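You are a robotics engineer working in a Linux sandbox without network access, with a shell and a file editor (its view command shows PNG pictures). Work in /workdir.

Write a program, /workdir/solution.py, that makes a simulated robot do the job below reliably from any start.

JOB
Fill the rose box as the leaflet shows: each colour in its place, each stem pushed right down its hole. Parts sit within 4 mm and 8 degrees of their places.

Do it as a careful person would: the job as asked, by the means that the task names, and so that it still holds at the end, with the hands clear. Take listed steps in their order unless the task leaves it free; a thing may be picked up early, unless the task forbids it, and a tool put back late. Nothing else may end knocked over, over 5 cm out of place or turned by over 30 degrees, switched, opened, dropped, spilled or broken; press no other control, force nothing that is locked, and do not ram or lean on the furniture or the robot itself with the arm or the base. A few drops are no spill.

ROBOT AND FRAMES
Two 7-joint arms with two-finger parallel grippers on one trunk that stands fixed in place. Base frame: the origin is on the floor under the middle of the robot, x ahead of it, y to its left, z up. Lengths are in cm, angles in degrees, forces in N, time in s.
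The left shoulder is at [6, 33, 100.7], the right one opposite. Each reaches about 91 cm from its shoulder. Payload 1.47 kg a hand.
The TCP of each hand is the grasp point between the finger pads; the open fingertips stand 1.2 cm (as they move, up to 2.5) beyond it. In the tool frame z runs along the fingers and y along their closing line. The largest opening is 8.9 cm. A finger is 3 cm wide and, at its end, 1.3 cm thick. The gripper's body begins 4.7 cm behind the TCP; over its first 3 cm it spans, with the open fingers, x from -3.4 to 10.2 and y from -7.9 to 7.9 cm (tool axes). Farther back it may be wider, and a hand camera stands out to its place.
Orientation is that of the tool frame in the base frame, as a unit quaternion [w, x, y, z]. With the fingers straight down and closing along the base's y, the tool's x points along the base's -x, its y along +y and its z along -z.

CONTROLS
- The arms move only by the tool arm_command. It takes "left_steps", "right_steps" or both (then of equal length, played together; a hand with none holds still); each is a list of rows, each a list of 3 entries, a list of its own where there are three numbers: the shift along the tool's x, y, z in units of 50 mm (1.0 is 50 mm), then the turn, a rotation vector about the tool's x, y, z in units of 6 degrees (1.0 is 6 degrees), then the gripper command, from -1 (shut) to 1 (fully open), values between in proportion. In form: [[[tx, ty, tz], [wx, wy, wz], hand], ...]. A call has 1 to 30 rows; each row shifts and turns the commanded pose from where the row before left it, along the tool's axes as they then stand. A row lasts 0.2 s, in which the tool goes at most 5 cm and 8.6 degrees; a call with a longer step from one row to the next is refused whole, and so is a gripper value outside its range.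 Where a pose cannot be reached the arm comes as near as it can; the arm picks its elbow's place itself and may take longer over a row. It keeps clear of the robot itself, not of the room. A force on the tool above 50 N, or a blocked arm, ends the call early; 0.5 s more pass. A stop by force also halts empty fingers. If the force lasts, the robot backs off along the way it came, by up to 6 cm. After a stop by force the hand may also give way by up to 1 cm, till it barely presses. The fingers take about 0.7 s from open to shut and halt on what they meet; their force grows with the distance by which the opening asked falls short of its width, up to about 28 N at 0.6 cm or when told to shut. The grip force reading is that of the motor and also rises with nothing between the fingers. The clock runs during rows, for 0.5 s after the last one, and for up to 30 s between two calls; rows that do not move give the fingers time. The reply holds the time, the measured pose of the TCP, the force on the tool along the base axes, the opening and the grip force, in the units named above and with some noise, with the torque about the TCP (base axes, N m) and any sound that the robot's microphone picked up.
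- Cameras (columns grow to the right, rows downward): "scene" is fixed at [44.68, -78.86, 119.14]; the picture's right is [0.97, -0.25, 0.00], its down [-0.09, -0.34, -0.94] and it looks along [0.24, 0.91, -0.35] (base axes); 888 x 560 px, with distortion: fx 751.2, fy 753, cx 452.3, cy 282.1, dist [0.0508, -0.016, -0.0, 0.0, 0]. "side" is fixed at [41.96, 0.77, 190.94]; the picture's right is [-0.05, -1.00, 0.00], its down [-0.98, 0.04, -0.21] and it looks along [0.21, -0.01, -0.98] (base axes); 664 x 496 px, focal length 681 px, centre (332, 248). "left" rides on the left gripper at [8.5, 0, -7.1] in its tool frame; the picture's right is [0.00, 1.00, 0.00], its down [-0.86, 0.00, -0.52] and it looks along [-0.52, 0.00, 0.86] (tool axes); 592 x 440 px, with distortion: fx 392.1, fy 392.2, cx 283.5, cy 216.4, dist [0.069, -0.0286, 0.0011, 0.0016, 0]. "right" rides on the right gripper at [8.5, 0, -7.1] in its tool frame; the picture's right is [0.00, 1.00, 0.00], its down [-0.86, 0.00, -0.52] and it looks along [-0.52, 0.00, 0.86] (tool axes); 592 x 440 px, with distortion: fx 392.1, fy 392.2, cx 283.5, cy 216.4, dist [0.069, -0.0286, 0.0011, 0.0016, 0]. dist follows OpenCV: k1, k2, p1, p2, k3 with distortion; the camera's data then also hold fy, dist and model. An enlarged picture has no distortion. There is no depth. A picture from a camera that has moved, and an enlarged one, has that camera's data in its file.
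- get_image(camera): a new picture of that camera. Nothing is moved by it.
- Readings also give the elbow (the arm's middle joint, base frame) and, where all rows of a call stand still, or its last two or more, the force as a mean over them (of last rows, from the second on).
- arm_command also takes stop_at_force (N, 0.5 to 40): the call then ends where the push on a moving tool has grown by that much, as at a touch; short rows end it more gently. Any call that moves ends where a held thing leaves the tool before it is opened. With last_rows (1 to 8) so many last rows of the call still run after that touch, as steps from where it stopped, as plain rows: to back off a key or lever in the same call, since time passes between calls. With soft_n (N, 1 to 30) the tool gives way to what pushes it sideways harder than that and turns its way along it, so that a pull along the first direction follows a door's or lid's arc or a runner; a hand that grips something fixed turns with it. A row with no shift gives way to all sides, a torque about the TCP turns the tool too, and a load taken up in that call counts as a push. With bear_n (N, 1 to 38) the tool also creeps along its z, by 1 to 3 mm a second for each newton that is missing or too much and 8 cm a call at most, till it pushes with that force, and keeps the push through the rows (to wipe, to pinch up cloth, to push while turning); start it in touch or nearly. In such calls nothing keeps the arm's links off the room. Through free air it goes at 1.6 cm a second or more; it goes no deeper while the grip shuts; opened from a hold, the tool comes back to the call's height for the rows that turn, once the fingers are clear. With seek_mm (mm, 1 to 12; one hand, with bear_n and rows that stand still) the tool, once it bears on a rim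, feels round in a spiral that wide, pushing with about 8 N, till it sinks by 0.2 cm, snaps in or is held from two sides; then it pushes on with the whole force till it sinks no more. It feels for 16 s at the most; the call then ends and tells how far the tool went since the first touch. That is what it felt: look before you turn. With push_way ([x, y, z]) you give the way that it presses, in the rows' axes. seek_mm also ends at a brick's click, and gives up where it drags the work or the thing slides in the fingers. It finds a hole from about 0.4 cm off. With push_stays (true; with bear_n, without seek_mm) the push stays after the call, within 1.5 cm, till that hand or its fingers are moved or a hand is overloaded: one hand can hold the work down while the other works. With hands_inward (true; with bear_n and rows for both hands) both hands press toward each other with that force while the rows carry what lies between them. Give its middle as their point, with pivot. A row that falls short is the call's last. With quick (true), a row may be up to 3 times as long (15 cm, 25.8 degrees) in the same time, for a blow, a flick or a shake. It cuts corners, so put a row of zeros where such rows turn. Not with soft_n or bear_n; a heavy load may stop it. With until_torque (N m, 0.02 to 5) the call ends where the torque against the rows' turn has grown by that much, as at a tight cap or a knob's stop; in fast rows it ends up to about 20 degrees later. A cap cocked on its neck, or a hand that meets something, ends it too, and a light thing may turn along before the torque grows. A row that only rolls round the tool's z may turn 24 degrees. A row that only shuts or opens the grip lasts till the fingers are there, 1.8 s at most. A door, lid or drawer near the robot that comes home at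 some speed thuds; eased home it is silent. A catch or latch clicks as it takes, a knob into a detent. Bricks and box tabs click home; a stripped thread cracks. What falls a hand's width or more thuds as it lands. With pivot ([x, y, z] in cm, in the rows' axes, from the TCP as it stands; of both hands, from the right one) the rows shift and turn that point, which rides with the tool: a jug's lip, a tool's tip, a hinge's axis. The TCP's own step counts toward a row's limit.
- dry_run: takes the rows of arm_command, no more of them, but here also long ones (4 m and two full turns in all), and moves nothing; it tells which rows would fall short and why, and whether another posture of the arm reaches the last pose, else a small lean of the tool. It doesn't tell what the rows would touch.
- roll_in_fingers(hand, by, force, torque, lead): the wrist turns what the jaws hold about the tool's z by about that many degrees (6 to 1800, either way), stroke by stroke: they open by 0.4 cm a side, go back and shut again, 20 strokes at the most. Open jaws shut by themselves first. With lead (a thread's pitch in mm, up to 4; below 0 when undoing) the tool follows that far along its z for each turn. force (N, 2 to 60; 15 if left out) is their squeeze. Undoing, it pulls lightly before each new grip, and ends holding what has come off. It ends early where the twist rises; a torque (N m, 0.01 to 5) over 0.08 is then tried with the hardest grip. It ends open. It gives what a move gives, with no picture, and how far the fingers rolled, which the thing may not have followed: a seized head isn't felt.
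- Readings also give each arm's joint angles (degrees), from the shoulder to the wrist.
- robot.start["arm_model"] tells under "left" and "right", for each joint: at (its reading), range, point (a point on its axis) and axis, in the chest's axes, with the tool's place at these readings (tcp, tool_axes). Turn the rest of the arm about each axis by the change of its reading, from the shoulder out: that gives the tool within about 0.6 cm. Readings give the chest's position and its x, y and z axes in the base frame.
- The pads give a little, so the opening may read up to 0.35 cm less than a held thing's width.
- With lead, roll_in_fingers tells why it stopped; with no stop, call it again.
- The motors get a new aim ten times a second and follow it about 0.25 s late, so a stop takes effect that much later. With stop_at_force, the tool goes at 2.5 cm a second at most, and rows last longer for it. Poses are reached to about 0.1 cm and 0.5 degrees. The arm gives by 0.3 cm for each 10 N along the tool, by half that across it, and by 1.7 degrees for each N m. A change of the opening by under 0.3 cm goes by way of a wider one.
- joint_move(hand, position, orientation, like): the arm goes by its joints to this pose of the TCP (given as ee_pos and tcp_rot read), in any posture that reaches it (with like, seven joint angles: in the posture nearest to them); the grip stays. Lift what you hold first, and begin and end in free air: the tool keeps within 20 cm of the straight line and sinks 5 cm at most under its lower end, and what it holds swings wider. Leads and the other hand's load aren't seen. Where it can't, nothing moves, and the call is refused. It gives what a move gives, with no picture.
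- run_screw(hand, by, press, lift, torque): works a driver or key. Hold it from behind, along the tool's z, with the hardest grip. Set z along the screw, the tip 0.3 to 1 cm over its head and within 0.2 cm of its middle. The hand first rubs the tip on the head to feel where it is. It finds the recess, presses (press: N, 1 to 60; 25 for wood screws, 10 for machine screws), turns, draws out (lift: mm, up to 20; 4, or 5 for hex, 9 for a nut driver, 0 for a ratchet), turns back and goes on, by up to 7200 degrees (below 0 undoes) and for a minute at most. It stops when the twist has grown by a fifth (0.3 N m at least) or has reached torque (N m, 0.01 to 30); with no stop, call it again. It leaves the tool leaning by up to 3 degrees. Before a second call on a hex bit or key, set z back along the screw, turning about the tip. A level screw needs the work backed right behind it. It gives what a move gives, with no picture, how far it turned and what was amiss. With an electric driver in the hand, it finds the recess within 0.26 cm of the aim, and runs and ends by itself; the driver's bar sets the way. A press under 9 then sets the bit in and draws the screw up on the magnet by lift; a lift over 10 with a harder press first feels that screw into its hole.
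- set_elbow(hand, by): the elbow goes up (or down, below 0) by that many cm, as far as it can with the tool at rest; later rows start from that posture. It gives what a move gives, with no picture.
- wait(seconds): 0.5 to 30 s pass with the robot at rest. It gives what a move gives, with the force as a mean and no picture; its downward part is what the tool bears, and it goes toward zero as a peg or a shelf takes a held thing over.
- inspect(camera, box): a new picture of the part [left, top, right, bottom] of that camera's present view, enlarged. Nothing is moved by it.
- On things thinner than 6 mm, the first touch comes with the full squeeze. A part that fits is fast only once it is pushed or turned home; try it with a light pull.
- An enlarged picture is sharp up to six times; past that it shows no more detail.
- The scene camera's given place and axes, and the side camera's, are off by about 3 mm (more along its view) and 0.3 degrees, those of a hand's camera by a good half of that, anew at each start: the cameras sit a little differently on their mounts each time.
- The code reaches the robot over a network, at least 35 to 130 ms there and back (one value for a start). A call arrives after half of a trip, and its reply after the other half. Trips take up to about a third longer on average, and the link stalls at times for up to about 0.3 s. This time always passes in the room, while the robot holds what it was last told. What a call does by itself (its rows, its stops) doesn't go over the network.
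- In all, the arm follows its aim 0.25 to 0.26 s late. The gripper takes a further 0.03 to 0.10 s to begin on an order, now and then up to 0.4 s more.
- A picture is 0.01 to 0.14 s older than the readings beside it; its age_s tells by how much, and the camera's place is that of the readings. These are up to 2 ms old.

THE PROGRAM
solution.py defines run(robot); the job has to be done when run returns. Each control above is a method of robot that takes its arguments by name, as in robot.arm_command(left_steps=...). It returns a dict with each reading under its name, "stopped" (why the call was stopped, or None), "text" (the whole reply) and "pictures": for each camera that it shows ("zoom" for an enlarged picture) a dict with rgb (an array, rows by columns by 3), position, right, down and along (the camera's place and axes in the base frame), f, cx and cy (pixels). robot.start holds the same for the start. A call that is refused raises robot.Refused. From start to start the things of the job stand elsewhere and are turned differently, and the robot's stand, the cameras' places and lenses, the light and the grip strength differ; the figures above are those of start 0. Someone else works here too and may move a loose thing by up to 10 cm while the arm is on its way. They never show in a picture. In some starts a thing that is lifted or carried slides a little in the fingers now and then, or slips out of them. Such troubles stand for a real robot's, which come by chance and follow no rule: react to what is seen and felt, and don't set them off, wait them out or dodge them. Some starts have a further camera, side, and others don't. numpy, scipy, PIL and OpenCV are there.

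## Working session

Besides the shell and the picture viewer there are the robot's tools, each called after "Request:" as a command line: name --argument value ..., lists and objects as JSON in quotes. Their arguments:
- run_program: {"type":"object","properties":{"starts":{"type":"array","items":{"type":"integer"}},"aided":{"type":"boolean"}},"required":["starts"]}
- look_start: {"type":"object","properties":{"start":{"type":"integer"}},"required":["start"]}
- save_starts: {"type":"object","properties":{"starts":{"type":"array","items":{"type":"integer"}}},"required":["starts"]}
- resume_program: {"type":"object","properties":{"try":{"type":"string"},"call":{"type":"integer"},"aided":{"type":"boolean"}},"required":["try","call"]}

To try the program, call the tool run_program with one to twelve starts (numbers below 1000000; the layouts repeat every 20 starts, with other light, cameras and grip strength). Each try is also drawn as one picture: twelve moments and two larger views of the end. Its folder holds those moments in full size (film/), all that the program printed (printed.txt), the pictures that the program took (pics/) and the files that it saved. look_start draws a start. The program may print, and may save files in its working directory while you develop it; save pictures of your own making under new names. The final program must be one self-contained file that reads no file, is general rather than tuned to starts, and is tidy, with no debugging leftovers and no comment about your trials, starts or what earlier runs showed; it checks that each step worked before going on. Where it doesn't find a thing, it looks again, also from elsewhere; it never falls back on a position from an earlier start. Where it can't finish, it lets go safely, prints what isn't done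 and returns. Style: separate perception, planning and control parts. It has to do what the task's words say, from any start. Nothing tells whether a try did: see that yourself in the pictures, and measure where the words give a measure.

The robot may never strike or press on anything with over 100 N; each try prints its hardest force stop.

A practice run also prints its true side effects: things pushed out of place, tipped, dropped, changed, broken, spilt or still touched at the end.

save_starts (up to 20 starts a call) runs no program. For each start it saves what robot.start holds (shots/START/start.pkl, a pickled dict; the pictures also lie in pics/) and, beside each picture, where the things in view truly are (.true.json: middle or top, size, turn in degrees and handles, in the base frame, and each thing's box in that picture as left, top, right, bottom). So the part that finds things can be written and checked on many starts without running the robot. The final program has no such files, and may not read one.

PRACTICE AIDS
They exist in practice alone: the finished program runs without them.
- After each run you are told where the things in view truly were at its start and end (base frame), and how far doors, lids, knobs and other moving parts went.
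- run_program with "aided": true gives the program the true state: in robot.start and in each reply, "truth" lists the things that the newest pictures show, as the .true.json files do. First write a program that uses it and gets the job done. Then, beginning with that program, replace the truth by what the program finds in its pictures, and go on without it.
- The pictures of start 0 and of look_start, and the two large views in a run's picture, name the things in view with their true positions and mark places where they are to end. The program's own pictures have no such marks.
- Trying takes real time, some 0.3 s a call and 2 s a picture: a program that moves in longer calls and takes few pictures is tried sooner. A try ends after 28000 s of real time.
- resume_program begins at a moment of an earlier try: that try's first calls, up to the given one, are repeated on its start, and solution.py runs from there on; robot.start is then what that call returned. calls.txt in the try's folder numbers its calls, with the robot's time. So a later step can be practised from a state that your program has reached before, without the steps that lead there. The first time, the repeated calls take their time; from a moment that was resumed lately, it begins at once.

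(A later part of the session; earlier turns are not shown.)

```bash
cd /workdir && cat src/j_job.py
```

```text
# --------------------------------------------------------------------------------------------
# Control: looking round
# --------------------------------------------------------------------------------------------

class Trouble(Exception):
    """A step did not work."""


class Scout:
    """Moves the hands' cameras about to find the things and keep the scene up to date."""

    def __init__(self, arms):
        self.arms = arms
        self.scene = None

    def survey(self):
        for arm in self.arms.values():
            arm.retire()
        box = self.search_box(self.arms.values())
        views = []
        for arm in sorted(self.arms.values(), key=lambda arm: abs(arm.aim.position[1])):
            poses = calibration_poses(arm.side, box) + stand_poses(arm.side, box)[:1]
            views += [(arm.hand, arm.look_from(pose)) for pose in poses]
        box, mounts = calibrate(views, box)
        self.scene = Scene(box, box)
        for arm in self.arms.values():
            arm.mount = mounts[arm.hand]
            arm.white = np.median([view.white for hand, view in views if hand == arm.hand], axis=0)
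            self.count_stand(arm, arm.look())
        self.scene.note_stands()
        self.scene.pattern = self.search_leaflet([view for _, view in views])
        return self.scene

    def search_box(self, arms):
        for poses in zip(*(box_search_poses(arm.side) for arm in arms)):
            for arm, pose in zip(arms, poses):
                view = arm.look_from(pose)
                z = self.scene.box.foam_z if self.scene else foam_height(view)
                box = z and find_box(view, z)
                if box:
                    return box
                arm.retire()
        raise Trouble("the box was not found")

    def search_leaflet(self, views):
        readings = [read_leaflet(view) for view in views]
        for arm in self.arms.values():
            for pose in leaflet_poses(arm.side, self.scene.box):
                if not any(readings):
                    readings.append(read_leaflet(arm.look_from(pose)))
                    arm.retire()
        if not any(readings):
            raise Trouble("the leaflet could not be read")
        return Counter(tuple(reading) for reading in readings if reading).most_common(1)[0][0]

    def look_at_head(self, arm, middle):
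        """The head that a hand sees below it where one should stand, or None."""
        view, box = arm.look(), self.scene.box
        if not box.covers(middle):
            return next(iter(find_heads(view, middle, 2.0, expected=True)), None)
        self.scene.box = fit_box(view, box) or box
        return seated_head(view, self.scene.box, level_distance(box.holes, middle).argmin())

    def count_stand(self, arm, view):
        """Note anew the roses that stand beside the box on an arm's side."""
        scene = self.scene

        def beside_box(head):
            return (scene.side_of(head.middle) == arm.side
                    and not scene.box.covers(head.middle, BOX_HALF + 1.5))

        around = at_height(arm.pose.position + 4 * heading(-arm.side * HAND_YAW),
                           scene.box.foam_z + STAND_TIP_HEIGHT + HEAD_MIDDLE)
        scene.stock = [head for head in scene.stock if not beside_box(head)]
        for head in filter(beside_box, find_heads(view, around, 16)):
            leans = bool(scene.stands) and scene.off_the_stands(head.middle)
            scene.stock.append(Head(head.middle - leans * LEANING_SAG * UP, head.colour))

    def count_all(self):
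        """Note anew the roses in the stands and in the box's open holes."""
        scene = self.scene
        scene.stock, scene.covered = [], []
        for arm in self.arms.values():
            self.arms[-arm.side].retire()
            view = arm.look_from(half_box_pose(arm.side, scene.box))
            scene.box = fit_box(view, scene.box) or scene.box
            empty, _ = match_holes(view, scene.box, 0.8)
            for number in scene.open_holes:
                if scene.side_of(scene.box.holes[number]) == arm.side and number not in empty:
                    head = seated_head(view, scene.box, number)
                    if head:
                        scene.stock.append(head)
                    else:
                        scene.covered.append(number)
            self.count_stand(arm, arm.look_from(stand_poses(arm.side, scene.first_box)[0]))

    def choose_rose(self, number):
        """The nearest rose of a hole's colour, looking again if none is known on its side."""
        scene = self.scene
        hole = scene.box.holes[number]
        for side in (scene.side_of(hole), -scene.side_of(hole)):
            for pose in [None] + stand_poses(side, scene.first_box):
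                if pose:
                    self.count_stand(self.arms[side], self.arms[side].look_from(pose))
                heads = [head for head in scene.stock if head.colour == scene.pattern[number]
                         and scene.side_of(head.middle) == side]
                if heads:
                    return min(heads, key=lambda head: level_distance(head.middle, hole))
        return None

    def look_for_fallen(self, stem, colour):
        """The stem of a loose rose near a guess, checked by a second look straight at it."""
        scene = self.scene
        for least in (0.36, 0.5):
            arm = self.arms[scene.side_of(stem.tip)]
            self.arms[-arm.side].retire()
            views = [arm.look_from(pose) for pose in stem_poses(arm.side, stem, scene)]
            stem = find_fallen(views, colour, scene.box, scene.heads, least)
            if not stem:
                return None
        return stem

    def search_lost(self, place, colour):
        """The stem of a rose that got away; None if it stands in a hole or is not found."""
        first, *others = fallen_guesses(place, self.scene.box)
        stem = self.look_for_fallen(first, colour)
        if not stem:
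            self.count_all()
        for guess in others:
            if stem or not self.scene.lacks(colour):
                break
            stem = self.look_for_fallen(guess, colour)
        return stem


# --------------------------------------------------------------------------------------------
# Control: the job
# --------------------------------------------------------------------------------------------

TRIES = 4
ATTEMPTS = 8
MOST_TWIST = 11                 # more would bring the fingers against the neighbouring heads


class Job:
    def __init__(self, arms):
        self.arms = arms
        self.scout = Scout(arms)
        self.scene = self.scout.survey()
        self.marks = {}         # by hole and side: a view of the first grip, and the stem in it
        self.lost_at = None     # where the rose in work got away
        self.last_seen = {}     # by colour: where to look again for one that was not fetched back

    def lost(self, place, what):
        self.lost_at = place
        return Trouble(what)

    def carry(self, arm, goal, step=3.0, force=None):
        arrived = arm.move(goal, step, force)
        self.check_hold(arm)
        return arrived

    def check_hold(self, arm):
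        if not arm.holds:
            raise self.lost(arm.pose.position, "the rose slipped out of the fingers")

    def let_go(self, arm):
        arm.set_opening(RELEASE_OPENING if arm.opening > PINCH_OPENING else PINCH_OPENING)
        arm.rise(self.scene.box.foam_z - STEM_LENGTH + GRIP_LENGTH + VIEW_LIFT)

    # ---- Picking

    def pick(self, head, number):
        """Grip a standing rose, with the other hand ready to watch. Gives the arm."""
        scene = self.scene
        arm = self.arms[scene.side_of(head.middle)]
        yaw = (scene.box if scene.box.covers(head.middle) else scene.first_box).yaw
        scene.stock = [other for other in scene.stock if other is not head]
        arm.set_opening(APPROACH_OPENING, wait=False)
        arm.move(grip_pose(arm.side, head.middle, yaw).raised(VIEW_LIFT))
        self.watch(arm, number)
        seen = self.scout.look_at_head(arm, head.middle)
        if not seen or seen.colour != head.colour:
            raise self.lost(head.middle, f"the {head.colour} rose is no longer where it stood")
        grip = grip_pose(arm.side, seen.middle, yaw)
        if (arm.move(grip.raised(4.5)) and arm.move(grip.raised(0.5), force=TOUCH_FORCE)
                and arm.move(grip)):
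            arm.take(Stem(arm.pose.position - GRIP_LENGTH * UP, UP), refuge=grip)
        if not arm.holds:
            raise self.lost(head.middle, f"the {head.colour} rose could not be gripped")
        if (number, arm.side) not in self.marks:
            self.marks[number, arm.side] = arm.look(), arm.stem
        return arm

    def watch(self, arm, number, attempt=0):
        watcher = self.arms[-arm.side]
        watcher.set_opening(WIDEST, wait=False)
        watcher.move(watch_pose(watcher.side, self.scene.box, number, attempt))

    # ---- Placing

    def tip_pose(self, arm, number, height):
        """The pose that holds the stem upright with its tip at a height over its hole."""
        box = self.scene.box
        return upright_pose(arm.held, working_rotation(arm.side, box.yaw),
                            box.holes[number] + height * UP)

    def depth(self, arm):
        return self.scene.box.foam_z - arm.stem.tip[2]

    def lift(self, arm, height):
        if height + self.depth(arm) > 0.3:
            self.carry(arm, arm.aim.raised(height + self.depth(arm)), step=1.5)

    def bring_over(self, arm, number):
        height = self.scene.carry_height(arm.stem.tip, self.scene.box.holes[number])
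        self.lift(arm, height)
        self.carry(arm, self.tip_pose(arm, number, height))

    def follow_box(self, arm):
        """Take the rose aside while the other hand finds where the box stands now."""
        self.lift(arm, CARRY_HEIGHT)
        self.carry(arm, waiting_pose(arm.side, arm.held, self.scene.first_box, 30))
        self.scene.box = self.scout.search_box([self.arms[-arm.side]])
        self.arms[-arm.side].retire()

    def sight_stem(self, arm, number):
        """Hold the stem close over its hole and measure how it lies in the fingers."""
        for _ in range(TRIES):
            goal = self.tip_pose(arm, number, HOVER_HEIGHT)
            if np.linalg.norm(goal.position - arm.aim.position) > 0.5:
                if not self.carry(arm, goal, force=TOUCH_FORCE):
                    return False
            near = arm.look()
            box = fit_box(near, self.scene.box)
            if not box:
                self.follow_box(arm)
                return False
            self.scene.box = box
            side = self.arms[-arm.side].look_closely(box.holes[number] + 3.5 * UP)
            guess = arm.stem
            near, side = (anchored(view, box, number) or view for view in (near, side))
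            stem = measure_stem(near, side, guess)
            if not stem:
                self.carry(arm, arm.aim)
                return False
            arm.held = arm.pose.to_tool(stem)
            shift = np.linalg.norm(stem.tip - guess.tip)
            if shift < 0.6 and angle_between(stem.axis, guess.axis) < 3:
                return True
        return False

    def insert(self, arm, number):
        """Feel the stem into its hole. Tells whether it went in."""
        for height in (1.2, 0.7):
            self.carry(arm, self.tip_pose(arm, number, height))
        self.carry(arm, self.tip_pose(arm, number, -2), force=TOUCH_FORCE)
        hole = self.scene.box.holes[number]
        return self.depth(arm) > 1.2 and head_in_place(arm.look(), arm.stem, hole)

    def place(self, arm, number):
        """Get the held rose's stem into its hole, unless it stands there already."""
        if level_distance(arm.stem.tip, self.scene.box.holes[number]) < 1:
            return
        for attempt in range(TRIES):
            if attempt:
                self.watch(arm, number, attempt)
            self.bring_over(arm, number)
            if self.sight_stem(arm, number) and self.insert(arm, number):
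                return
        raise Trouble("the stem did not find its hole")

    def push_home(self, arm, number):
        """Push the stem right down and turn back any spin. Tells whether both are done."""
        free = self.carry(arm, self.tip_pose(arm, number, -STEM_LENGTH - 1.5), force=PUSH_FORCE)
        home = not free and self.depth(arm) > STEM_LENGTH - 0.4
        spin = head_spin(*self.marks[number, arm.side], arm.look())
        if abs(spin) > 2:
            twist = turn(UP, -np.clip(spin, -MOST_TWIST, MOST_TWIST))
            self.carry(arm, Pose(arm.aim.position, twist @ arm.aim.rotation))
        return home and abs(spin) <= MOST_TWIST

    def confirm(self, arm, number):
        """The head in a hole, as the hand sees it from above."""
        seat = self.scene.box.seats[number]
        head = self.scout.look_at_head(arm, seat)
        if not head or head.colour != self.scene.pattern[number]:
            raise self.lost(seat, "the rose is not seen in its hole")
        return head

    # ---- A rose that got away

    def pick_fallen(self, stem, grips):
        """Take up a loose rose by one of some grips. Gives the arm; None if none is in reach."""
        box = self.scene.box
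        for side, grip, opening in plan_grips(grips, stem, self.scene)[:3 * TRIES]:
            arm = self.arms[side]
            self.arms[-side].retire()
            arm.set_opening(opening)
            arm.rise(box.foam_z + SAFE_HEIGHT)
            if arm.swing(overhead(grip, box)):
                break
        else:
            return None
        if arm.move(grip.backed(4), force=TOUCH_FORCE) and not arm.move(grip, force=TOUCH_FORCE):
            arm.move(arm.aim.backed(0.2))
        if np.linalg.norm(arm.pose.position - grip.position) < 0.7:
            arm.take(stem, refuge=grip)
        if not arm.holds:
            raise self.lost(stem.tip, "the fallen rose could not be gripped")
        self.carry(arm, grip.raised(CLEARING_LIFT), step=1.5)
        self.carry(arm, overhead(grip, box))
        return arm

    def bring_closer(self, stem):
        """Lay a rose on the foam if it lies where the fingers can't get at its stem."""
        arm = self.pick_fallen(stem, crosswise_grips)
        if not arm:
            raise Trouble("the fallen rose is out of the fingers' reach")
        arm.refuge = laying_pose(arm.side, arm.held, arm.aim.rotation, self.scene) or arm.refuge
        self.put_down(arm)

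    def hand_over(self, giver):
        """Let the other hand take by its head a rose that is held by its stem. Gives that arm."""
        taker, box = self.arms[-giver.side], self.scene.box
        giving, taking = handover_poses(giver.side, giver.held, box)
        taker.set_opening(WIDEST)
        ready = giver.swing(giving) and giver.move(giving)
        self.check_hold(giver)
        if (ready and taker.swing(taking.backed(9)) and taker.move(taking.backed(5))
                and taker.move(taking, force=TOUCH_FORCE)):
            held = taking.to_tool(giver.stem)
            taker.take(giver.stem, refuge=waiting_pose(taker.side, held, box, 42, TABLE_HEIGHT))
        if not taker.holds:
            taker.move(taker.aim.backed(9))
            raise self.lost(taking.position, "the other hand did not get the rose")
        giver.set_opening(PINCH_OPENING)
        giver.move(giver.aim.backed(9))
        giver.retire()
        return taker

    def recover(self, number):
        """Find the rose that got away and, if it has fallen over, stand it in its hole."""
        place, colour = self.lost_at, self.scene.pattern[number]
        self.lost_at = None
        stem = self.scout.search_lost(place, colour)
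        self.last_seen[colour] = stem.tip if stem else place
        if stem:
            arm = self.pick_fallen(stem, setting_grips)
            if not arm:
                self.bring_closer(stem)
                raise Trouble("the fallen rose had to be brought closer first")
            self.scene.covered = []
            if arm.opening < PINCH_OPENING:
                arm = self.hand_over(arm)
            arm.swing(waiting_pose(arm.side, arm.held, self.scene.box, 12))
            self.check_hold(arm)
            self.watch(arm, number)
            self.place(arm, number)
            self.let_go(arm)
            self.scene.stock.append(Head(self.scene.box.seats[number], colour))
        for arm in self.arms.values():
            arm.retire()

    def put_down(self, arm):
        """Lower a held rose where it came from, till it rests on something, and let it go."""
        arm.rise(self.scene.box.foam_z + SAFE_HEIGHT - 2)
        self.arms[-arm.side].retire()
        if arm.swing(overhead(arm.refuge, self.scene.box)):
            arm.move(arm.refuge.raised(CLEARING_LIFT))
        floor = arm.refuge.position[2]
        arm.move(arm.aim.at_height(floor - 0.5), force=TOUCH_FORCE)
        if arm.holds and arm.pose.position[2] > floor + 2:
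            arm.feel_for_hole()
            arm.move(arm.aim.at_height(floor - 0.5), force=TOUCH_FORCE)
        self.lost_at = arm.pose.position
        self.let_go(arm)

    def free_hands(self):
        """Put down a rose that is still held, and bring the open hands up clear of everything."""
        for arm in self.arms.values():
            if arm.holds:
                self.put_down(arm)
            arm.rise(self.scene.box.foam_z + SAFE_HEIGHT - 4)
            arm.set_opening(WIDEST)

    # ---- The whole

    def fill(self, number):
        """Work on a hole till its rose is home, starting afresh after each step that fails."""
        colour = self.scene.pattern[number]
        self.lost_at = self.last_seen.get(colour) if self.scene.lacks(colour) else None
        for _ in range(ATTEMPTS):
            try:
                if self.lost_at is not None:
                    self.recover(number)
                if number in self.scene.covered:
                    print(f"Hole {number + 1}: something covers it.")
                    break
                head = self.scout.choose_rose(number)
                if not head:
                    print(f"Hole {number + 1}: no {colour} rose was found.")
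                    break
                arm = self.pick(head, number)
                self.place(arm, number)
                done = self.push_home(arm, number)
                self.let_go(arm)
                head = self.confirm(arm, number)
                if done:
                    return True
                self.scene.stock.append(head)
            except Trouble as trouble:
                print(f"Hole {number + 1}: {trouble}.")
                self.free_hands()
        return False

    def fill_all(self):
        """Fill the holes in their order, then try once more those that failed."""
        for number in 2 * FILLING_ORDER:
            if number in self.scene.open_holes and self.fill(number):
                self.scene.open_holes.remove(number)


def run(robot):
    arms = {side: Arm(robot, hand) for hand, side in SIDES.items()}
    job = None
    try:
        job = Job(arms)
        job.fill_all()
    except Trouble as trouble:
        print(f"Given up: {trouble}.")
    for arm in arms.values():
        arm.retire()
    undone = job.scene.open_holes if job else FILLING_ORDER
    if undone:
        print("Not done: holes", ", ".join(str(number + 1) for number in sorted(undone)))
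    else:
        print("The box is filled.")
```

```bash
cd /workdir && cat src/a_head.py src/b_view.py src/i_arm.py
```

```text
"""Fill the rose box as its leaflet shows.

Each hand takes the roses from the stand on its own side. While one hand holds a rose over
its hole, the camera of the other looks on from the side, so that the stem is measured in two
views just before it goes in. A rose that gets away is looked for, picked up where it lies
and set into its hole.

The parts are, in this order: dimensions, geometry, perception, planning and control.
Lengths are in cm and in the base frame, angles in degrees, forces in N.
"""
from collections import Counter
from copy import copy
from dataclasses import dataclass, field
from functools import cached_property
from itertools import product

import cv2
import numpy as np
from scipy.optimize import least_squares
from scipy.spatial.transform import Rotation

# --------------------------------------------------------------------------------------------
# Dimensions of the kit
# --------------------------------------------------------------------------------------------

ROWS, COLUMNS = 2, 4            # holes are numbered as the leaflet reads: far row first
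PITCH = 6.4
BOX_HALF = np.array([7.0, 13.4])
FOAM_HALF = BOX_HALF - 0.3
STAND_HALF = np.array([5.6, 5.4])
GAP = 4.9                       # between the box and a stand
RIM_HEIGHT = 0.8                # heights are measured from the foam's top
STAND_HEIGHT = -0.8
STAND_TIP_HEIGHT = -5.8
BOARD_HEIGHT = -6.2
TABLE_HEIGHT = -7.0

ROSE_LENGTH = 9.0
STEM_LENGTH = 5.0
STEM_RADIUS = 0.25
HEAD_RADIUS = 2.25
HEAD_MIDDLE = 7.5               # from the stem's tip
LEANING_SAG = 0.9               # a rose that leans against a stand has its head so much lower

UP = np.array([0.0, 0.0, 1.0])
SIDES = {"left": 1, "right": -1}


# --------------------------------------------------------------------------------------------
# Geometry
# --------------------------------------------------------------------------------------------

def unit(vector):
    vector = np.asarray(vector, float)
    return vector / np.maximum(np.linalg.norm(vector, axis=-1, keepdims=True), 1e-9)


def heading(degrees):
    return np.array([np.cos(np.radians(degrees)), np.sin(np.radians(degrees)), 0.0])


def turn(axis, degrees):
    return Rotation.from_rotvec(unit(axis) * np.radians(degrees)).as_matrix()


def turn_between(start, end):
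    """The shortest rotation that takes one direction to another."""
    return Rotation.align_vectors([end], [start])[0].as_matrix()


def angle_between(a, b):
    return np.degrees(np.arccos(np.clip(unit(a) @ unit(b), -1, 1)))


def level_distance(a, b):
    return np.linalg.norm((np.asarray(a) - b)[..., :2], axis=-1)


def at_height(point, z):
    return np.array([point[0], point[1], z])


def ramp(value, zero, one):
    return np.clip((value - zero) / (one - zero), 0, 1)


def circle(count):
    angles = np.arange(count) * 2 * np.pi / count
    return np.stack([np.cos(angles), np.sin(angles)], axis=-1)


def level_grid(middle, half, step):
    """Level points round a middle, as an array indexed by x and y."""
    offsets = np.arange(-round(half / step), round(half / step) + 1) * step
    return middle + np.stack(np.meshgrid(offsets, offsets, [0.0], indexing="ij"), -1)[:, :, 0]


@dataclass
class Pose:
    position: np.ndarray
    rotation: np.ndarray

    def raised(self, height):
        return Pose(self.position + height * UP, self.rotation)

    def at_height(self, z):
        return Pose(at_height(self.position, z), self.rotation)

    def backed(self, distance):
        return Pose(self.position - distance * self.rotation[:, 2], self.rotation)

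    def to_room(self, stem):
        return Stem(self.rotation @ stem.tip + self.position, self.rotation @ stem.axis)

    def to_tool(self, stem):
        return Stem((stem.tip - self.position) @ self.rotation, stem.axis @ self.rotation)


@dataclass
class Box:
    middle: np.ndarray          # of the foam's top
    yaw: float

    @property
    def foam_z(self):
        return self.middle[2]

    @property
    def holes(self):
        steps = [((ROWS - 1) / 2 - row, (COLUMNS - 1) / 2 - column, 0)
                 for row, column in product(range(ROWS), range(COLUMNS))]
        return self.middle + PITCH * np.array(steps) @ turn(UP, self.yaw).T

    @property
    def seats(self):
        """The middles of the heads once their stems are home."""
        return self.holes + (HEAD_MIDDLE - STEM_LENGTH) * UP

    def local(self, points):
        return (points - self.middle) @ turn(UP, self.yaw)

    def covers(self, points, half=BOX_HALF):
        return (np.abs(self.local(points)[..., :2]) <= half).all(axis=-1)


@dataclass
class Head:
    middle: np.ndarray
    colour: str


@dataclass
class Stem:
    tip: np.ndarray
    axis: np.ndarray            # from the tip to the head

    def point(self, length):
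        return self.tip + np.multiply.outer(length, self.axis)


# --------------------------------------------------------------------------------------------
# Perception: pictures
# --------------------------------------------------------------------------------------------

class View:
    """A picture with its camera model and colour maps that do not depend on the light.

    mount is the camera's own offset (cm) and rotation (radians) from its stated place.
    """

    def __init__(self, picture, mount=np.zeros(6), white=None):
        self.picture = picture
        self.rgb = np.asarray(picture["rgb"])
        stated = Rotation.from_matrix([picture["right"], picture["down"], picture["along"]])
        self.position = picture["position"] + mount[:3] @ stated.as_matrix()
        self.axes = (Rotation.from_rotvec(mount[3:]) * stated).as_matrix()
        self.focal = np.array([picture["f"], picture.get("fy", picture["f"])], float)
        self.centre = np.array([picture["cx"], picture["cy"]], float) - 0.5
        self.distortion = np.array(picture.get("dist", np.zeros(5)), float)
        self._white = white

    def project(self, points):
        local = (np.asarray(points) - self.position) @ self.axes.T
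        depth = np.where(local[..., 2] > 1, local[..., 2], np.nan)
        x, y = local[..., 0] / depth, local[..., 1] / depth
        k1, k2, p1, p2, k3 = self.distortion
        r2 = np.minimum(x * x + y * y, 1.5)
        gain = 1 + r2 * (k1 + r2 * (k2 + r2 * k3))
        bent = np.stack([x * gain + 2 * p1 * x * y + p2 * (r2 + 2 * x * x),
                         y * gain + 2 * p2 * x * y + p1 * (r2 + 2 * y * y)], axis=-1)
        return bent * self.focal + self.centre

    def rays(self, pixels):
        flat = (np.reshape(pixels, (-1, 1, 2)) - self.centre) / self.focal
        straight = cv2.undistortPoints(flat, np.eye(3), self.distortion)[:, 0]
        return unit(np.c_[straight, np.ones(len(straight))] @ self.axes)

    def on_level(self, pixels, z):
        if not len(pixels):
            return np.zeros((0, 3))
        rays = self.rays(pixels)
        return self.position + rays * (z - self.position[2]) / rays[:, 2:]

    def across(self, points):
        """Two directions square to the line of sight at each point."""
        sight = unit(points - self.position)
        right = unit(np.cross(self.axes[1], sight))
        return right, np.cross(sight, right)

    def sample(self, image, points):
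        """The image's values at points of the room; NaN outside the picture."""
        return read_pixels(image, self.project(points))

    @cached_property
    def white(self):
        """The colour of the bright, neutral things in view, unless it was given."""
        if self._white is not None:
            return self._white
        colours = cv2.blur(self.rgb, (4, 4))[::4, ::4].reshape(-1, 3) + 1.0
        tint = np.log(colours[:, 0] * colours[:, 2] / colours[:, 1] ** 2)
        plain = colours[(colours.min(1) > 0.6 * colours.max(1)) & (np.abs(tint) < 0.15)]
        if len(plain) < 100:
            return np.full(3, colours.mean())
        bright = plain[plain.sum(1) > 0.7 * np.percentile(plain.sum(1), 90)]
        unclipped = bright[bright.max(1) < 252]
        return np.median(unclipped if len(unclipped) > 50 else bright, axis=0)

    @cached_property
    def balanced(self):
        smooth = cv2.GaussianBlur(self.rgb.astype(np.float32), (0, 0), 0.8)
        return ((smooth + 1.5) / self.white).astype(np.float32)

    @cached_property
    def tones(self):
        return tones_of(self.balanced)

    @cached_property
    def light(self):
        return np.ascontiguousarray(self.tones[..., 2])

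    @cached_property
    def leaf(self):
        """How much each pixel has the deep green of a stem, from 0 to 1."""
        return ramp(self.tones[..., 0], -0.4, -1.2).astype(np.float32)

    @cached_property
    def foam(self):
        magenta, warmth, light = np.moveaxis(self.tones, -1, 0)
        return ((magenta < -0.33) & (np.abs(warmth) < 0.3) & (light > -1.8)).astype(np.float32)


def tones_of(balanced):
    """Magenta against green, red against blue, and lightness, each as a logarithm."""
    red, green, blue = np.moveaxis(np.log(balanced), -1, 0)
    return np.stack([red + blue - 2 * green, red - blue, np.max([red, green, blue], axis=0)], -1)


def read_pixels(image, pixels):
    flat = np.nan_to_num(np.reshape(pixels, (1, -1, 2)), nan=-9).astype(np.float32)
    parts = [cv2.remap(image, flat[:, start:start + 30000], None, cv2.INTER_LINEAR,
                       borderMode=cv2.BORDER_CONSTANT, borderValue=[np.nan] * 4)
             for start in range(0, flat.shape[1], 30000)]
    return np.concatenate(parts, axis=1).reshape(np.shape(pixels)[:-1] + image.shape[2:])


def seen_mean(values, axis=-1):
    """The mean of the values that are not NaN; zero where there is none."""
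    return np.nansum(values, axis) / np.maximum(np.isfinite(values).sum(axis), 1)




# --------------------------------------------------------------------------------------------
# Control: one arm
# --------------------------------------------------------------------------------------------

ROW_SHIFT, ROW_TURN, MOST_ROWS = 5.0, 6.0, 30
TOUCH_FORCE, PUSH_FORCE = 5, 12


class Arm:
    """An arm with its gripper and camera. aim is the pose that its next rows start from."""

    def __init__(self, robot, hand):
        self.robot, self.hand, self.side = robot, hand, SIDES[hand]
        self.mount, self.white = np.zeros(6), None
        self.grip = 1.0
        self.held = None        # the stem of the gripped rose, in the tool's frame
        self.refuge = None      # the pose in which that rose can be put down again
        self._read(robot.start)
        self.aim = self.pose

    def _read(self, reply):
        rotation = Rotation.from_quat(np.roll(reply[f"{self.hand}_tcp_rot"], -1)).as_matrix()
        self.pose = Pose(np.array(reply[f"{self.hand}_ee_pos"], float), rotation)
        self.force = np.array(reply[f"{self.hand}_ft_force"], float)
        self.opening = reply[f"{self.hand}_opening"]
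        self.stopped = bool(reply.get("stopped"))

    def _call(self, control, **arguments):
        try:
            self._read(control(**arguments))
        except self.robot.Refused:
            self.stopped = True

    def _play(self, rows, **options):
        self._call(self.robot.arm_command, **{f"{self.hand}_steps": rows}, **options)

    def _still(self):
        return [[[0, 0, 0], [0, 0, 0], self.grip]]

    def _rows(self, goal, step):
        shift = goal.position - self.aim.position
        spin = Rotation.from_matrix(self.aim.rotation.T @ goal.rotation).as_rotvec(degrees=True)
        count = int(max(np.linalg.norm(shift) / step, np.linalg.norm(spin) / 8)) + 1
        turned = Rotation.from_rotvec(np.outer(np.arange(count) / count, spin), degrees=True)
        shifts = turned.inv().apply(shift @ self.aim.rotation) / count / ROW_SHIFT
        return [[row.tolist(), (spin / count / ROW_TURN).tolist(), self.grip] for row in shifts]

    def move(self, goal, step=4.0, force=None):
        """Go straight to a pose, gently and only up to a force if given. True if it got there."""
        distance = np.linalg.norm(goal.position - self.aim.position)
        rows = self._rows(goal, 0.5 if force else step) + self._still()
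        for first in range(0, len(rows), MOST_ROWS):
            self._play(rows[first:first + MOST_ROWS], **({"stop_at_force": force} if force else {}))
            if self.stopped:
                break
        error = self.pose.position - goal.position
        if self.stopped or np.linalg.norm(error) > 1.5:
            self.aim = self.pose
            return False
        # Each move lands with its own scatter, so only a share of the error is taken as drift.
        share = 0 if np.linalg.norm(self.force) > 2 else 0.45 if distance < 5 else 0.15
        self.aim = Pose(goal.position + share * error, goal.rotation)
        return True

    def swing(self, goal):
        """Go to a pose by the joints, if need be by the resting pose. True if it got there."""
        return self._swing(goal) or self._swing(rest_pose(self.side)) and self._swing(goal)

    def _swing(self, goal):
        quaternion = np.roll(Rotation.from_matrix(goal.rotation).as_quat(), 1)
        self._call(self.robot.joint_move, hand=self.hand, position=goal.position.tolist(),
                   orientation=quaternion.tolist(), like=posture(self.side, goal))
        self.aim = self.pose if self.stopped else goal
        return not self.stopped

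    def feel_for_hole(self):
        """Circle with the held stem's tip on what it touches, till it sinks into a hole."""
        self._play(self._still(), bear_n=TOUCH_FORCE, seek_mm=8,
                   push_way=(-UP @ self.aim.rotation).tolist())
        self.aim = self.pose

    def rise(self, z):
        if self.aim.position[2] < z:
            self.move(self.aim.at_height(z), step=2)

    def retire(self):
        """Go up and then to the resting pose, out of the other arm's way."""
        rest = rest_pose(self.side)
        if np.linalg.norm(self.aim.position - rest.position) > 1:
            self.rise(rest.position[2] - 3)
            if not self._swing(rest):
                self.move(rest)

    def set_opening(self, width, wait=True):
        self.grip = float(np.clip(2 * width / WIDEST - 1, -1, 1))
        if wait:
            self._play(self._still())

    def take(self, stem, refuge):
        """Shut the fingers on a rose; they open again if what they meet has the wrong width."""
        before = self.opening
        self.set_opening(0)
        self.held, self.refuge = self.pose.to_tool(stem), refuge
        width = 2 * (HEAD_RADIUS if before > 2 * HEAD_RADIUS else STEM_RADIUS)
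        if not self.holds or abs(self.opening - width) > 1:
            self.set_opening(before)

    @property
    def holds(self):
        return self.grip == -1 and self.opening > 0.1

    @property
    def stem(self):
        return self.pose.to_room(self.held)

    def look(self):
        picture = self.robot.get_image(camera=self.hand)["pictures"][self.hand]
        return View(picture, self.mount, self.white)

    def look_from(self, pose):
        self.move(pose)
        return self.look()

    def look_closely(self, point):
        """An enlarged view round a point; the whole view if the point is at or past its edge."""
        view = self.look()
        size = np.array(view.rgb.shape[1::-1])
        middle = view.project(point)
        if not np.all((0 < middle) & (middle < size)):
            return view
        corner = np.clip(middle - size / 6, 0, size * 2 / 3)
        box = np.r_[corner, corner + size / 3].astype(int).tolist()
        return View(self.robot.inspect(camera=self.hand, box=box)["pictures"]["zoom"],
                    self.mount, self.white)
```

```bash
cd /workdir && cat src/c_box.py src/d_heads.py src/e_leaflet.py src/f_stem.py src/g_spin.py src/g_tfallen.py
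```

```text
# --------------------------------------------------------------------------------------------
# Perception: the box and the cameras' mounts
# --------------------------------------------------------------------------------------------

def find_holes(view):
    """The pixels of the empty holes: dark spots in a brass ring on the foam."""
    size = int(view.focal[0] * 0.09) | 1
    depth = cv2.morphologyEx(view.light, cv2.MORPH_BLACKHAT, np.ones((size, size), np.uint8))
    count, labels, stats, _ = cv2.connectedComponentsWithStats((depth > 0.7).astype(np.uint8))
    holes = []
    for label in range(1, count):
        left, top, width, height, area = stats[label]
        if area < 4 or max(width, height) > size:
            continue
        spot = np.argwhere(labels[top:top + height, left:left + width] == label)[:, ::-1]
        spot += (left, top)
        weights = depth[spot[:, 1], spot[:, 0]] - 0.7
        middle = np.average(spot, axis=0, weights=np.minimum(weights, 0.5))
        spread, directions = np.linalg.eigh(np.cov(spot.T, bias=True) + np.eye(2) / 12)
        if area < 0.85 * 4 * np.pi * np.sqrt(spread.prod()):
            continue
        outline = (circle(24) * 2 * np.sqrt(spread)) @ directions.T
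        magenta, warmth, shine = read_pixels(view.tones, middle + 1.9 * outline).T
        around = read_pixels(view.foam, middle + 4.2 * outline)
        yellow = (warmth > 0.25) & (magenta < 0.1) & (shine > -1.2)
        brass = np.mean(yellow | (shine > 0.1)) > 0.7 and yellow.mean() > 0.2
        if brass and seen_mean(around) > 0.5:
            holes.append(middle)
    return np.reshape(holes, (-1, 2))


def foam_height(view):
    """The height at which the holes in view lie one pitch apart."""
    points = view.on_level(find_holes(view), view.position[2] - 1)
    if len(points) < 5:
        return None
    gaps = np.sort(np.linalg.norm(points[:, None] - points, axis=-1), axis=1)[:, 1]
    return view.position[2] - PITCH / np.median(gaps)


def match_holes(view, box, within):
    """The numbers of the box's holes that are seen near their places, and their pixels."""
    pixels = find_holes(view)
    gaps = level_distance(view.on_level(pixels, box.foam_z)[:, None], box.holes)
    close = gaps.min(axis=1) < within
    return gaps.argmin(axis=1)[close], pixels[close]


def fit_box(view, box, within=1.2):
    """The box shifted and turned on to the holes in view, or None if it isn't there."""
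    numbers, pixels = match_holes(view, box, within)
    if not len(numbers) or len(numbers) < len(find_holes(view)) - 1:
        return None
    seen = view.on_level(pixels, box.foam_z)
    trust = (15 / np.linalg.norm(seen - view.position, axis=1, keepdims=True)) ** 2

    def shifted(change):
        return Box(box.middle + [*change[:2], 0], box.yaw + change[2])

    def misfit(change):
        return np.r_[((shifted(change).holes[numbers] - seen) * trust).ravel(), 0.02 * change[2]]

    fitted = shifted(least_squares(misfit, np.zeros(3)).x)
    if level_distance(fitted.holes[numbers], seen).max() > 0.5:
        return None
    points, foam = foam_round(view, seen[0])
    beyond = foam & ~fitted.covers(points, BOX_HALF + 0.5)
    return fitted if beyond.sum() < 0.03 * foam.sum() else None


def anchored(view, box, number):
    """The view shifted so that it shows a hole exactly in its place; None if it isn't seen."""
    numbers, pixels = match_holes(view, box, 0.8)
    if number not in numbers:
        return None
    shifted = copy(view)
    seen = view.on_level(pixels[numbers == number], box.foam_z)[0]
    shifted.position = view.position + box.holes[number] - seen
    return shifted


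def foam_round(view, hole, step=0.25):
    """A level grid round a hole, and which of its points show the foam that the hole is in."""
    points = level_grid(hole, 2 * BOX_HALF[1], step)
    green = (view.sample(view.foam, points) > 0.5).astype(np.uint8)
    _, labels = cv2.connectedComponents(cv2.morphologyEx(green, cv2.MORPH_OPEN, np.ones((7, 7))))
    beside = labels[(level_distance(points, hole) < 2.5) & (labels > 0)]
    return points, labels == (np.bincount(beside).argmax() if len(beside) else -1)


def find_box(view, z):
    """The box, wherever it stands in a view of most of it that shows an empty hole."""
    seen = view.on_level(find_holes(view), z)
    if not len(seen):
        return None
    hole = seen[level_distance(seen, view.position).argmin()]
    points, foam = foam_round(view, hole)
    foam_points = points[foam][::3]
    if len(foam_points) < 100:
        return None
    candidates = []
    for yaw in np.arange(-90, 90, 1.0):
        for offset in Box(np.zeros(3), yaw).holes:
            box = Box(hole - offset, yaw)
            hits = np.mean(level_distance(seen[:, None], box.holes).min(axis=1) < 0.6)
            candidates.append((box.covers(foam_points, FOAM_HALF).mean() + 0.2 * hits, box))
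    candidates.sort(key=lambda candidate: -candidate[0])
    best_score, best = candidates[0]
    rival = next(score for score, box in candidates if level_distance(box.middle, best.middle) > 3)
    return fit_box(view, best) if best_score - rival > 0.03 else None


def calibrate(views, box):
    """The box and each hand camera's mount that explain the holes in all views together.

    views is a list of (hand, view), taken with the cameras at their stated places.
    """
    sightings = [(hand, view.picture, *match_holes(view, box, 1.2)) for hand, view in views]
    scales = np.tile([0.17] * 3 + [0.003] * 3, len(SIDES))

    def unpack(values):
        return Box(values[:3], values[3]), dict(zip(SIDES, (values[4:] * scales).reshape(-1, 6)))

    def misfit(values):
        trial, mounts = unpack(values)
        errors = [View(picture, mounts[hand]).project(trial.holes[numbers]) - pixels
                  for hand, picture, numbers, pixels in sightings]
        return np.r_[np.concatenate(errors).ravel() / 0.3, values[4:]]

    fit = least_squares(misfit, np.r_[box.middle, box.yaw, 0 * scales], loss="soft_l1")
    return unpack(fit.x)


# --------------------------------------------------------------------------------------------
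# Perception: the roses' heads
# --------------------------------------------------------------------------------------------

DISC = np.concatenate([radius * circle(round(7 * radius + 2)) for radius in (0.4, 0.9, 1.4, 1.8)])
OUTER_PETALS = np.concatenate([radius * circle(16) for radius in (0.8, 1.3, 1.6, 1.9)])


def round_points(view, middles, offsets):
    """Points at offsets from each middle, as the camera sees a ball there."""
    right, down = view.across(middles)
    return (middles[..., None, :] + offsets[:, :1] * right[..., None, :]
            + offsets[:, 1:] * down[..., None, :])


def petal_map(view, darkest):
    """How much each pixel looks like a petal of any colour, from 0 to 1."""
    magenta, warmth, light = np.moveaxis(view.tones, -1, 0)
    coloured = ramp(magenta, 0.15, 0.4) * ramp(warmth, 0.0, 0.2)
    pale = (ramp(light, -0.4, -0.7) * ramp(light, darkest, darkest + 0.4)
            * ramp(magenta, -0.75, -0.5) * ramp(warmth, -0.12, 0.0) * ramp(warmth, 0.65, 0.5))
    return np.maximum(coloured, pale).astype(np.float32)


def head_scores(view, petals, middles):
    """How well a head fits at each middle: petals within its outline, something else beyond."""
    filled = np.nan_to_num(view.sample(petals, round_points(view, middles, OUTER_PETALS))).mean(-1)
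    scores = np.zeros(filled.shape)
    likely = filled > 0.5
    if likely.any():
        inner, outer = (view.sample(view.tones,
                                    round_points(view, middles[likely], radius * circle(36)))
                        for radius in (HEAD_RADIUS - 0.45, HEAD_RADIUS + 0.25))
        change = np.linalg.norm((inner - outer) * [2.5, 2, 1], axis=-1)
        scores[likely] = filled[likely] * np.nan_to_num(ramp(change, 0.2, 0.6), nan=0.5).mean(-1)
    return scores


def centre_head(view, petals, middle):
    """The middle moved, on its level, to the centre of the head's outline."""
    radii = np.arange(HEAD_RADIUS - 0.7, HEAD_RADIUS + 0.6, 0.04)
    spokes = circle(60)
    for _ in range(2):
        points = round_points(view, middle, (spokes[:, None] * radii[:, None]).reshape(-1, 2))
        points = points.reshape(len(spokes), len(radii), 3)
        tones, petal = view.sample(view.tones, points), view.sample(petals, points)
        steps = np.linalg.norm((tones[:, 4:] - tones[:, :-4]) * [1.5, 2, 1], axis=-1)
        steps = np.nan_to_num(steps * (0.3 + np.maximum(petal[:, :-4] - petal[:, 4:], 0)))
        edges = radii[2:-2][steps.argmax(axis=1)]
        clear = np.minimum(steps.max(axis=1) / 0.5, 1)

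        def misfit(values):
            return clear * (edges - spokes @ values[:2] - values[2])

        fit = least_squares(lambda values: np.r_[misfit(values), values[2] - HEAD_RADIUS + 0.1],
                            [0, 0, HEAD_RADIUS], loss="cauchy", f_scale=0.15)
        centre = round_points(view, middle, fit.x[None, :2])
        middle = view.on_level(view.project(centre), middle[2])[0]
    return middle


def colour_at(view, middle):
    colours = view.sample(view.balanced, round_points(view, middle, 0.9 * DISC))
    magenta, warmth, _ = tones_of(seen_mean(colours, axis=0) + 1e-6)
    return "white" if magenta < 0.18 else "red" if warmth > 0.93 else "pink"


def find_heads(view, around, reach, expected=False):
    """The heads on the level of a point and within reach of it, the clearest first.

    A head that is expected there may be less clear, and darker in the hand's shadow.
    """
    least, darkest = (0.5, -2.9) if expected else (0.68, -2.45)
    petals = petal_map(view, darkest)
    middles = level_grid(around, reach, 0.3).reshape(-1, 3)
    scores = head_scores(view, petals, middles)
    heads = []
    while scores.max() > least:
        middle = centre_head(view, petals, middles[scores.argmax()])
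        heads.append(Head(middle, colour_at(view, middle)))
        scores[level_distance(middles, middles[scores.argmax()]) < 1.8 * HEAD_RADIUS] = 0
    return heads


def seated_head(view, box, number):
    """The head of the rose that is down in a hole; None if the hole shows no such rose."""
    seat = box.seats[number]
    heads = find_heads(view, seat, 0.3, expected=True)
    if heads and level_distance(heads[0].middle, seat) < 0.6:
        return Head(seat, heads[0].colour)
    return None


# --------------------------------------------------------------------------------------------
# Perception: the leaflet
# --------------------------------------------------------------------------------------------

def green_panels(view):
    """The corners of each green quadrangle: upper left, upper right, lower right, lower left."""
    green = (view.tones[..., 0] < -0.3).astype(np.uint8)
    for contour in cv2.findContours(green, cv2.RETR_EXTERNAL, cv2.CHAIN_APPROX_SIMPLE)[0]:
        hull = cv2.convexHull(contour)
        corners = cv2.approxPolyDP(hull, 0.03 * cv2.arcLength(hull, True), True)[:, 0]
        if len(corners) == 4 and cv2.contourArea(hull) > 1500:
            rays = view.rays(corners)
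            by_bearing = np.argsort(-np.arctan2(rays[:, 1], rays[:, 0]))
            left, right = (pair[np.argsort(-rays[pair, 2])] for pair in by_bearing.reshape(2, 2))
            yield corners[[left[0], right[0], right[1], left[1]]]


def read_panel(view, corners):
    """The colours of the roses if this panel shows the filled box from above, else None."""
    outline = FOAM_HALF * [[1, 1], [1, -1], [-1, -1], [-1, 1]]
    warp = cv2.getPerspectiveTransform(np.float32(outline), np.float32(corners))

    def colours_at(points):
        return read_pixels(view.balanced, cv2.perspectiveTransform(points[None], warp)[0])

    paper = np.nanpercentile(colours_at(np.concatenate(
        [np.linspace(a, b, 20) for a, b in zip(outline * 1.2, np.roll(outline * 1.2, 1, 0))])),
        70, axis=0)
    pattern = []
    for hole in Box(np.zeros(3), 0).holes[:, :2]:
        drawn = colours_at(hole + 0.9 * DISC) / paper
        between = colours_at(hole + 0.55 * PITCH * circle(8)[1::2]) / paper
        if not (np.mean(tones_of(drawn)[:, 0] > -0.25) > 0.85
                and np.mean(tones_of(between)[:, 0] < -0.25) > 0.7):
            return None
        magenta, warmth, _ = tones_of(drawn.mean(axis=0))
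        reddish = warmth - magenta / 3 > 0.21
        pattern.append("red" if reddish else "pink" if magenta > 0.18 else "white")
    return pattern


def read_leaflet(view):
    """The colour that belongs in each hole, or None if the plan isn't wholly in view."""
    patterns = (read_panel(view, corners) for corners in green_panels(view))
    return next((pattern for pattern in patterns if pattern), None)


# --------------------------------------------------------------------------------------------
# Perception: a rose in the hand
# --------------------------------------------------------------------------------------------

def trace_stem(view, guess, step=0.05):
    """The stem near a guess as it appears in one view, at the guess's distance; or None."""
    side = unit(np.cross(guess.axis, guess.point(STEM_LENGTH / 2) - view.position))
    lengths, offsets = np.arange(-3, STEM_LENGTH + 2, step), np.arange(-3, 3, step)
    run = round(0.65 * STEM_LENGTH / step)
    beside = round(1.8 * STEM_RADIUS / step)

    def strip(slope):
        across = offsets + slope * (lengths[:, None] - STEM_LENGTH / 2)
        points = guess.point(lengths)[:, None] + across[..., None] * side
        green = np.nan_to_num(view.sample(view.leaf, points))
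        level = cv2.blur(green, (5, 3))
        ridge = level - np.maximum(np.roll(level, beside, 1), np.roll(level, -beside, 1))
        return points, green, np.clip(ridge, 0, 0.5)

    def strength(slope):
        return cv2.blur(strip(slope)[2], (1, run), borderType=cv2.BORDER_CONSTANT)

    slope = max(np.arange(-0.6, 0.61, 0.04), key=lambda slope: strength(slope).max())
    points, green, ridge = strip(slope)
    strengths = strength(slope)[:, beside:-beside]
    if strengths.max() < 0.22:
        return None
    row, column = np.add(np.unravel_index(strengths.argmax(), strengths.shape), (0, beside))
    on_stem = np.minimum(ridge[:, column] - 0.1, 4 * (green[:, column] - 0.5))
    first = row - np.cumsum(on_stem[row::-1]).argmax()
    last = row + np.cumsum(on_stem[row:]).argmax()
    rows = np.arange(first + round(0.5 / step), last)
    rows = rows[on_stem[rows] > 0]
    if len(rows) * step < 1:
        return None
    edges = np.gradient(green, axis=1)[rows, column - beside:column + beside + 1]
    rising, falling = (np.maximum(sign * edges, 1e-6) ** 2 for sign in (1, -1))
    places = np.arange(-beside, beside + 1) * step
    middles = (rising @ places / rising.sum(axis=1) + falling @ places / falling.sum(axis=1)) / 2
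    line = least_squares(lambda line: np.polyval(line, rows - row) - middles, [0, 0],
                         loss="cauchy", f_scale=0.02, x_scale=[0.01, 1]).x
    tip, top = (points[end, column] + np.polyval(line, end - row) * side for end in (first, last))
    return Stem(tip - 0.15 * unit(top - tip), unit(top - tip))


def measure_stem(near_view, side_view, guess):
    """The stem where the planes in which two cameras see it meet; None if either misses it."""
    traces = [trace_stem(view, guess) for view in (near_view, side_view)]
    if not all(traces):
        return None
    normals = [unit(np.cross(trace.axis, trace.tip - view.position))
               for trace, view in zip(traces, (near_view, side_view))]
    axis, sight = np.cross(*normals), traces[0].tip - near_view.position
    if min(abs(axis @ guess.axis), abs(unit(sight) @ normals[1])) < 0.15:
        return None
    distance = (side_view.position - near_view.position) @ normals[1] / (sight @ normals[1])
    stem = Stem(near_view.position + distance * sight, unit(axis * (axis @ guess.axis)))
    return stem if np.linalg.norm(stem.tip - guess.tip) < 5 else None


def head_in_place(view, stem, hole):
    """Whether a held head shows where it should. The foam does, once it has ridden up."""
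    petals = round_points(view, stem.point(HEAD_MIDDLE - 1.7), 0.35 * DISC)
    foam = round_points(view, hole, 1.4 * circle(12))
    head_tone, foam_tone = (np.median(view.sample(view.tones, points)[:, 0])
                            for points in (petals, foam))
    return not head_tone < foam_tone + 0.15


def head_spin(earlier, stem, later):
    """How far a held head has turned about its stem between two views from its own hand.

    stem is where the rose stood in the earlier view. Without a clear match it is zero.
    """
    front = unit(np.cross(np.cross(stem.axis, earlier.position - stem.tip), stem.axis))
    spins, heights = np.arange(-65, 66), np.arange(-1.8, 1.6, 0.04)
    outward = Rotation.from_rotvec(np.outer(np.radians(spins), stem.axis)).apply(front)
    radii = np.sqrt(HEAD_RADIUS ** 2 - 0.5 * heights ** 2) - 0.15
    pixels = earlier.project(stem.point(HEAD_MIDDLE + heights)[:, None]
                             + radii[:, None, None] * outward)

    def petal_edges(view):
        shade = np.nan_to_num(read_pixels(view.light, pixels))
        fine, coarse = (cv2.GaussianBlur(shade, (0, 0), blur) for blur in (1, 4))
        return np.tanh(8 * (fine - coarse))

    margin = 30
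    matches = cv2.matchTemplate(petal_edges(later), petal_edges(earlier)[20:-20, margin:-margin],
                                cv2.TM_CCOEFF_NORMED)
    return matches.max(axis=0).argmax() - margin if matches.max() > 0.4 else 0


# --------------------------------------------------------------------------------------------
# Perception: a rose that has fallen
# --------------------------------------------------------------------------------------------

def stem_cloud(views, low, high, random):
    """Points between two heights that are green, and narrowly so, in two views or more."""
    narrow = [cv2.morphologyEx(view.leaf * (view.light > -3), cv2.MORPH_TOPHAT, np.ones((31, 31)))
              for view in views]
    cloud = [np.zeros((0, 3))]
    for view, green in zip(views, narrow):
        solid = cv2.morphologyEx((green > 0.4).astype(np.uint8), cv2.MORPH_OPEN, np.ones((3, 3)))
        pixels = random.permutation(np.argwhere(solid)[:, ::-1])[:1500]
        points = np.concatenate([view.on_level(pixels, z) for z in np.arange(low, high, 0.25)])
        if len(points):
            votes = sum(other.sample(image, points) > 0.4 for other, image in zip(views, narrow))
            cloud.append(points[votes >= 2])
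    return np.concatenate(cloud)


def rose_scores(view, stems, colour):
    """How well a view shows a rose along each of many stems; little where it is out of sight."""
    heads = stems.point(HEAD_MIDDLE)
    sides = unit(np.cross(stems.axis, heads - view.position))
    greens = np.clip(-view.tones[..., 0], 0, 1.3)

    def green(lengths, offset=0.0):
        points = stems.point(np.array(lengths)) + offset * sides
        sight = unit(points - view.position)
        hidden = ((np.linalg.norm(np.cross(heads - points, sight), axis=-1) < 0.85 * HEAD_RADIUS)
                  & (np.sum((heads - points) * sight, axis=-1) < 0))
        return np.where(hidden, np.nan, view.sample(greens, points))

    lengths = np.linspace(0.4, STEM_LENGTH - 0.4, 12)
    inside = (green(lengths, -0.12) + green(lengths, 0.12)) / 2
    ridge = inside - np.fmax(green(lengths, -0.5), green(lengths, 0.5))
    stem = np.nan_to_num(ramp(ridge, 0.05, 0.55) * ramp(inside, 0.35, 0.65), nan=0.2).mean(axis=0)
    under_head = [STEM_LENGTH + 0.3, STEM_LENGTH + 0.6]
    calyx = np.minimum(green(under_head, -0.45), green(under_head, 0.45))
    calyx = np.nan_to_num(ramp(calyx, 0.45, 0.9), nan=0.4).mean(axis=0)
    past_tip = seen_mean(ramp(green([-0.3, -0.7]), 0.4, 1.2), axis=0)
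    magenta = view.sample(view.tones, round_points(view, heads, 1.7 * circle(12)))[..., 0]
    petals = np.abs(magenta + 0.1) < 0.35 if colour == "white" else magenta > 0.15
    return stem * (0.4 + 0.3 * calyx + 0.3 * petals.mean(axis=-1) - 0.15 * past_tip)


def find_fallen(views, colour, box, standing, least):
    """The stem of a loose rose in sight of several views, apart from standing heads; or None."""
    random = np.random.default_rng(0)
    cloud = stem_cloud(views, box.foam_z + TABLE_HEIGHT, box.foam_z + ROSE_LENGTH + 2, random)
    for head in standing:
        cloud = cloud[(level_distance(cloud, head) > HEAD_RADIUS) | (cloud[:, 2] > head[2])]
    if len(cloud) < 20:
        return None
    first, second = cloud[random.integers(len(cloud), size=(2, 400000))]
    spans = np.linalg.norm(second - first, axis=1)
    pairs = np.flatnonzero((1.5 < spans) & (spans < STEM_LENGTH))[:15000]
    if not len(pairs):
        return None
    axes = unit(second[pairs] - first[pairs])
    slack = random.uniform(0, STEM_LENGTH + 1 - spans[pairs])
    stems = Stem(first[pairs] - slack[:, None] * axes, axes)
    for spread in (0.4, 0.3, 0.2, 0.12, 0.08, 0.04, 0):
        scores = np.mean([rose_scores(view, stems, colour) for view in views], axis=0)
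        best = np.repeat(np.argsort(-scores)[:30], 40)
        tips, tops = (stems.point(length)[best] + random.normal(0, spread / 2, (len(best), 3))
                      for length in (0, STEM_LENGTH))
        axes = unit(tops - tips)
        stems = Stem(tips + axes * random.normal(0, spread, (len(best), 1)), axes)
    return Stem(stems.tip[0], stems.axis[0]) if scores.max() > least else None
```

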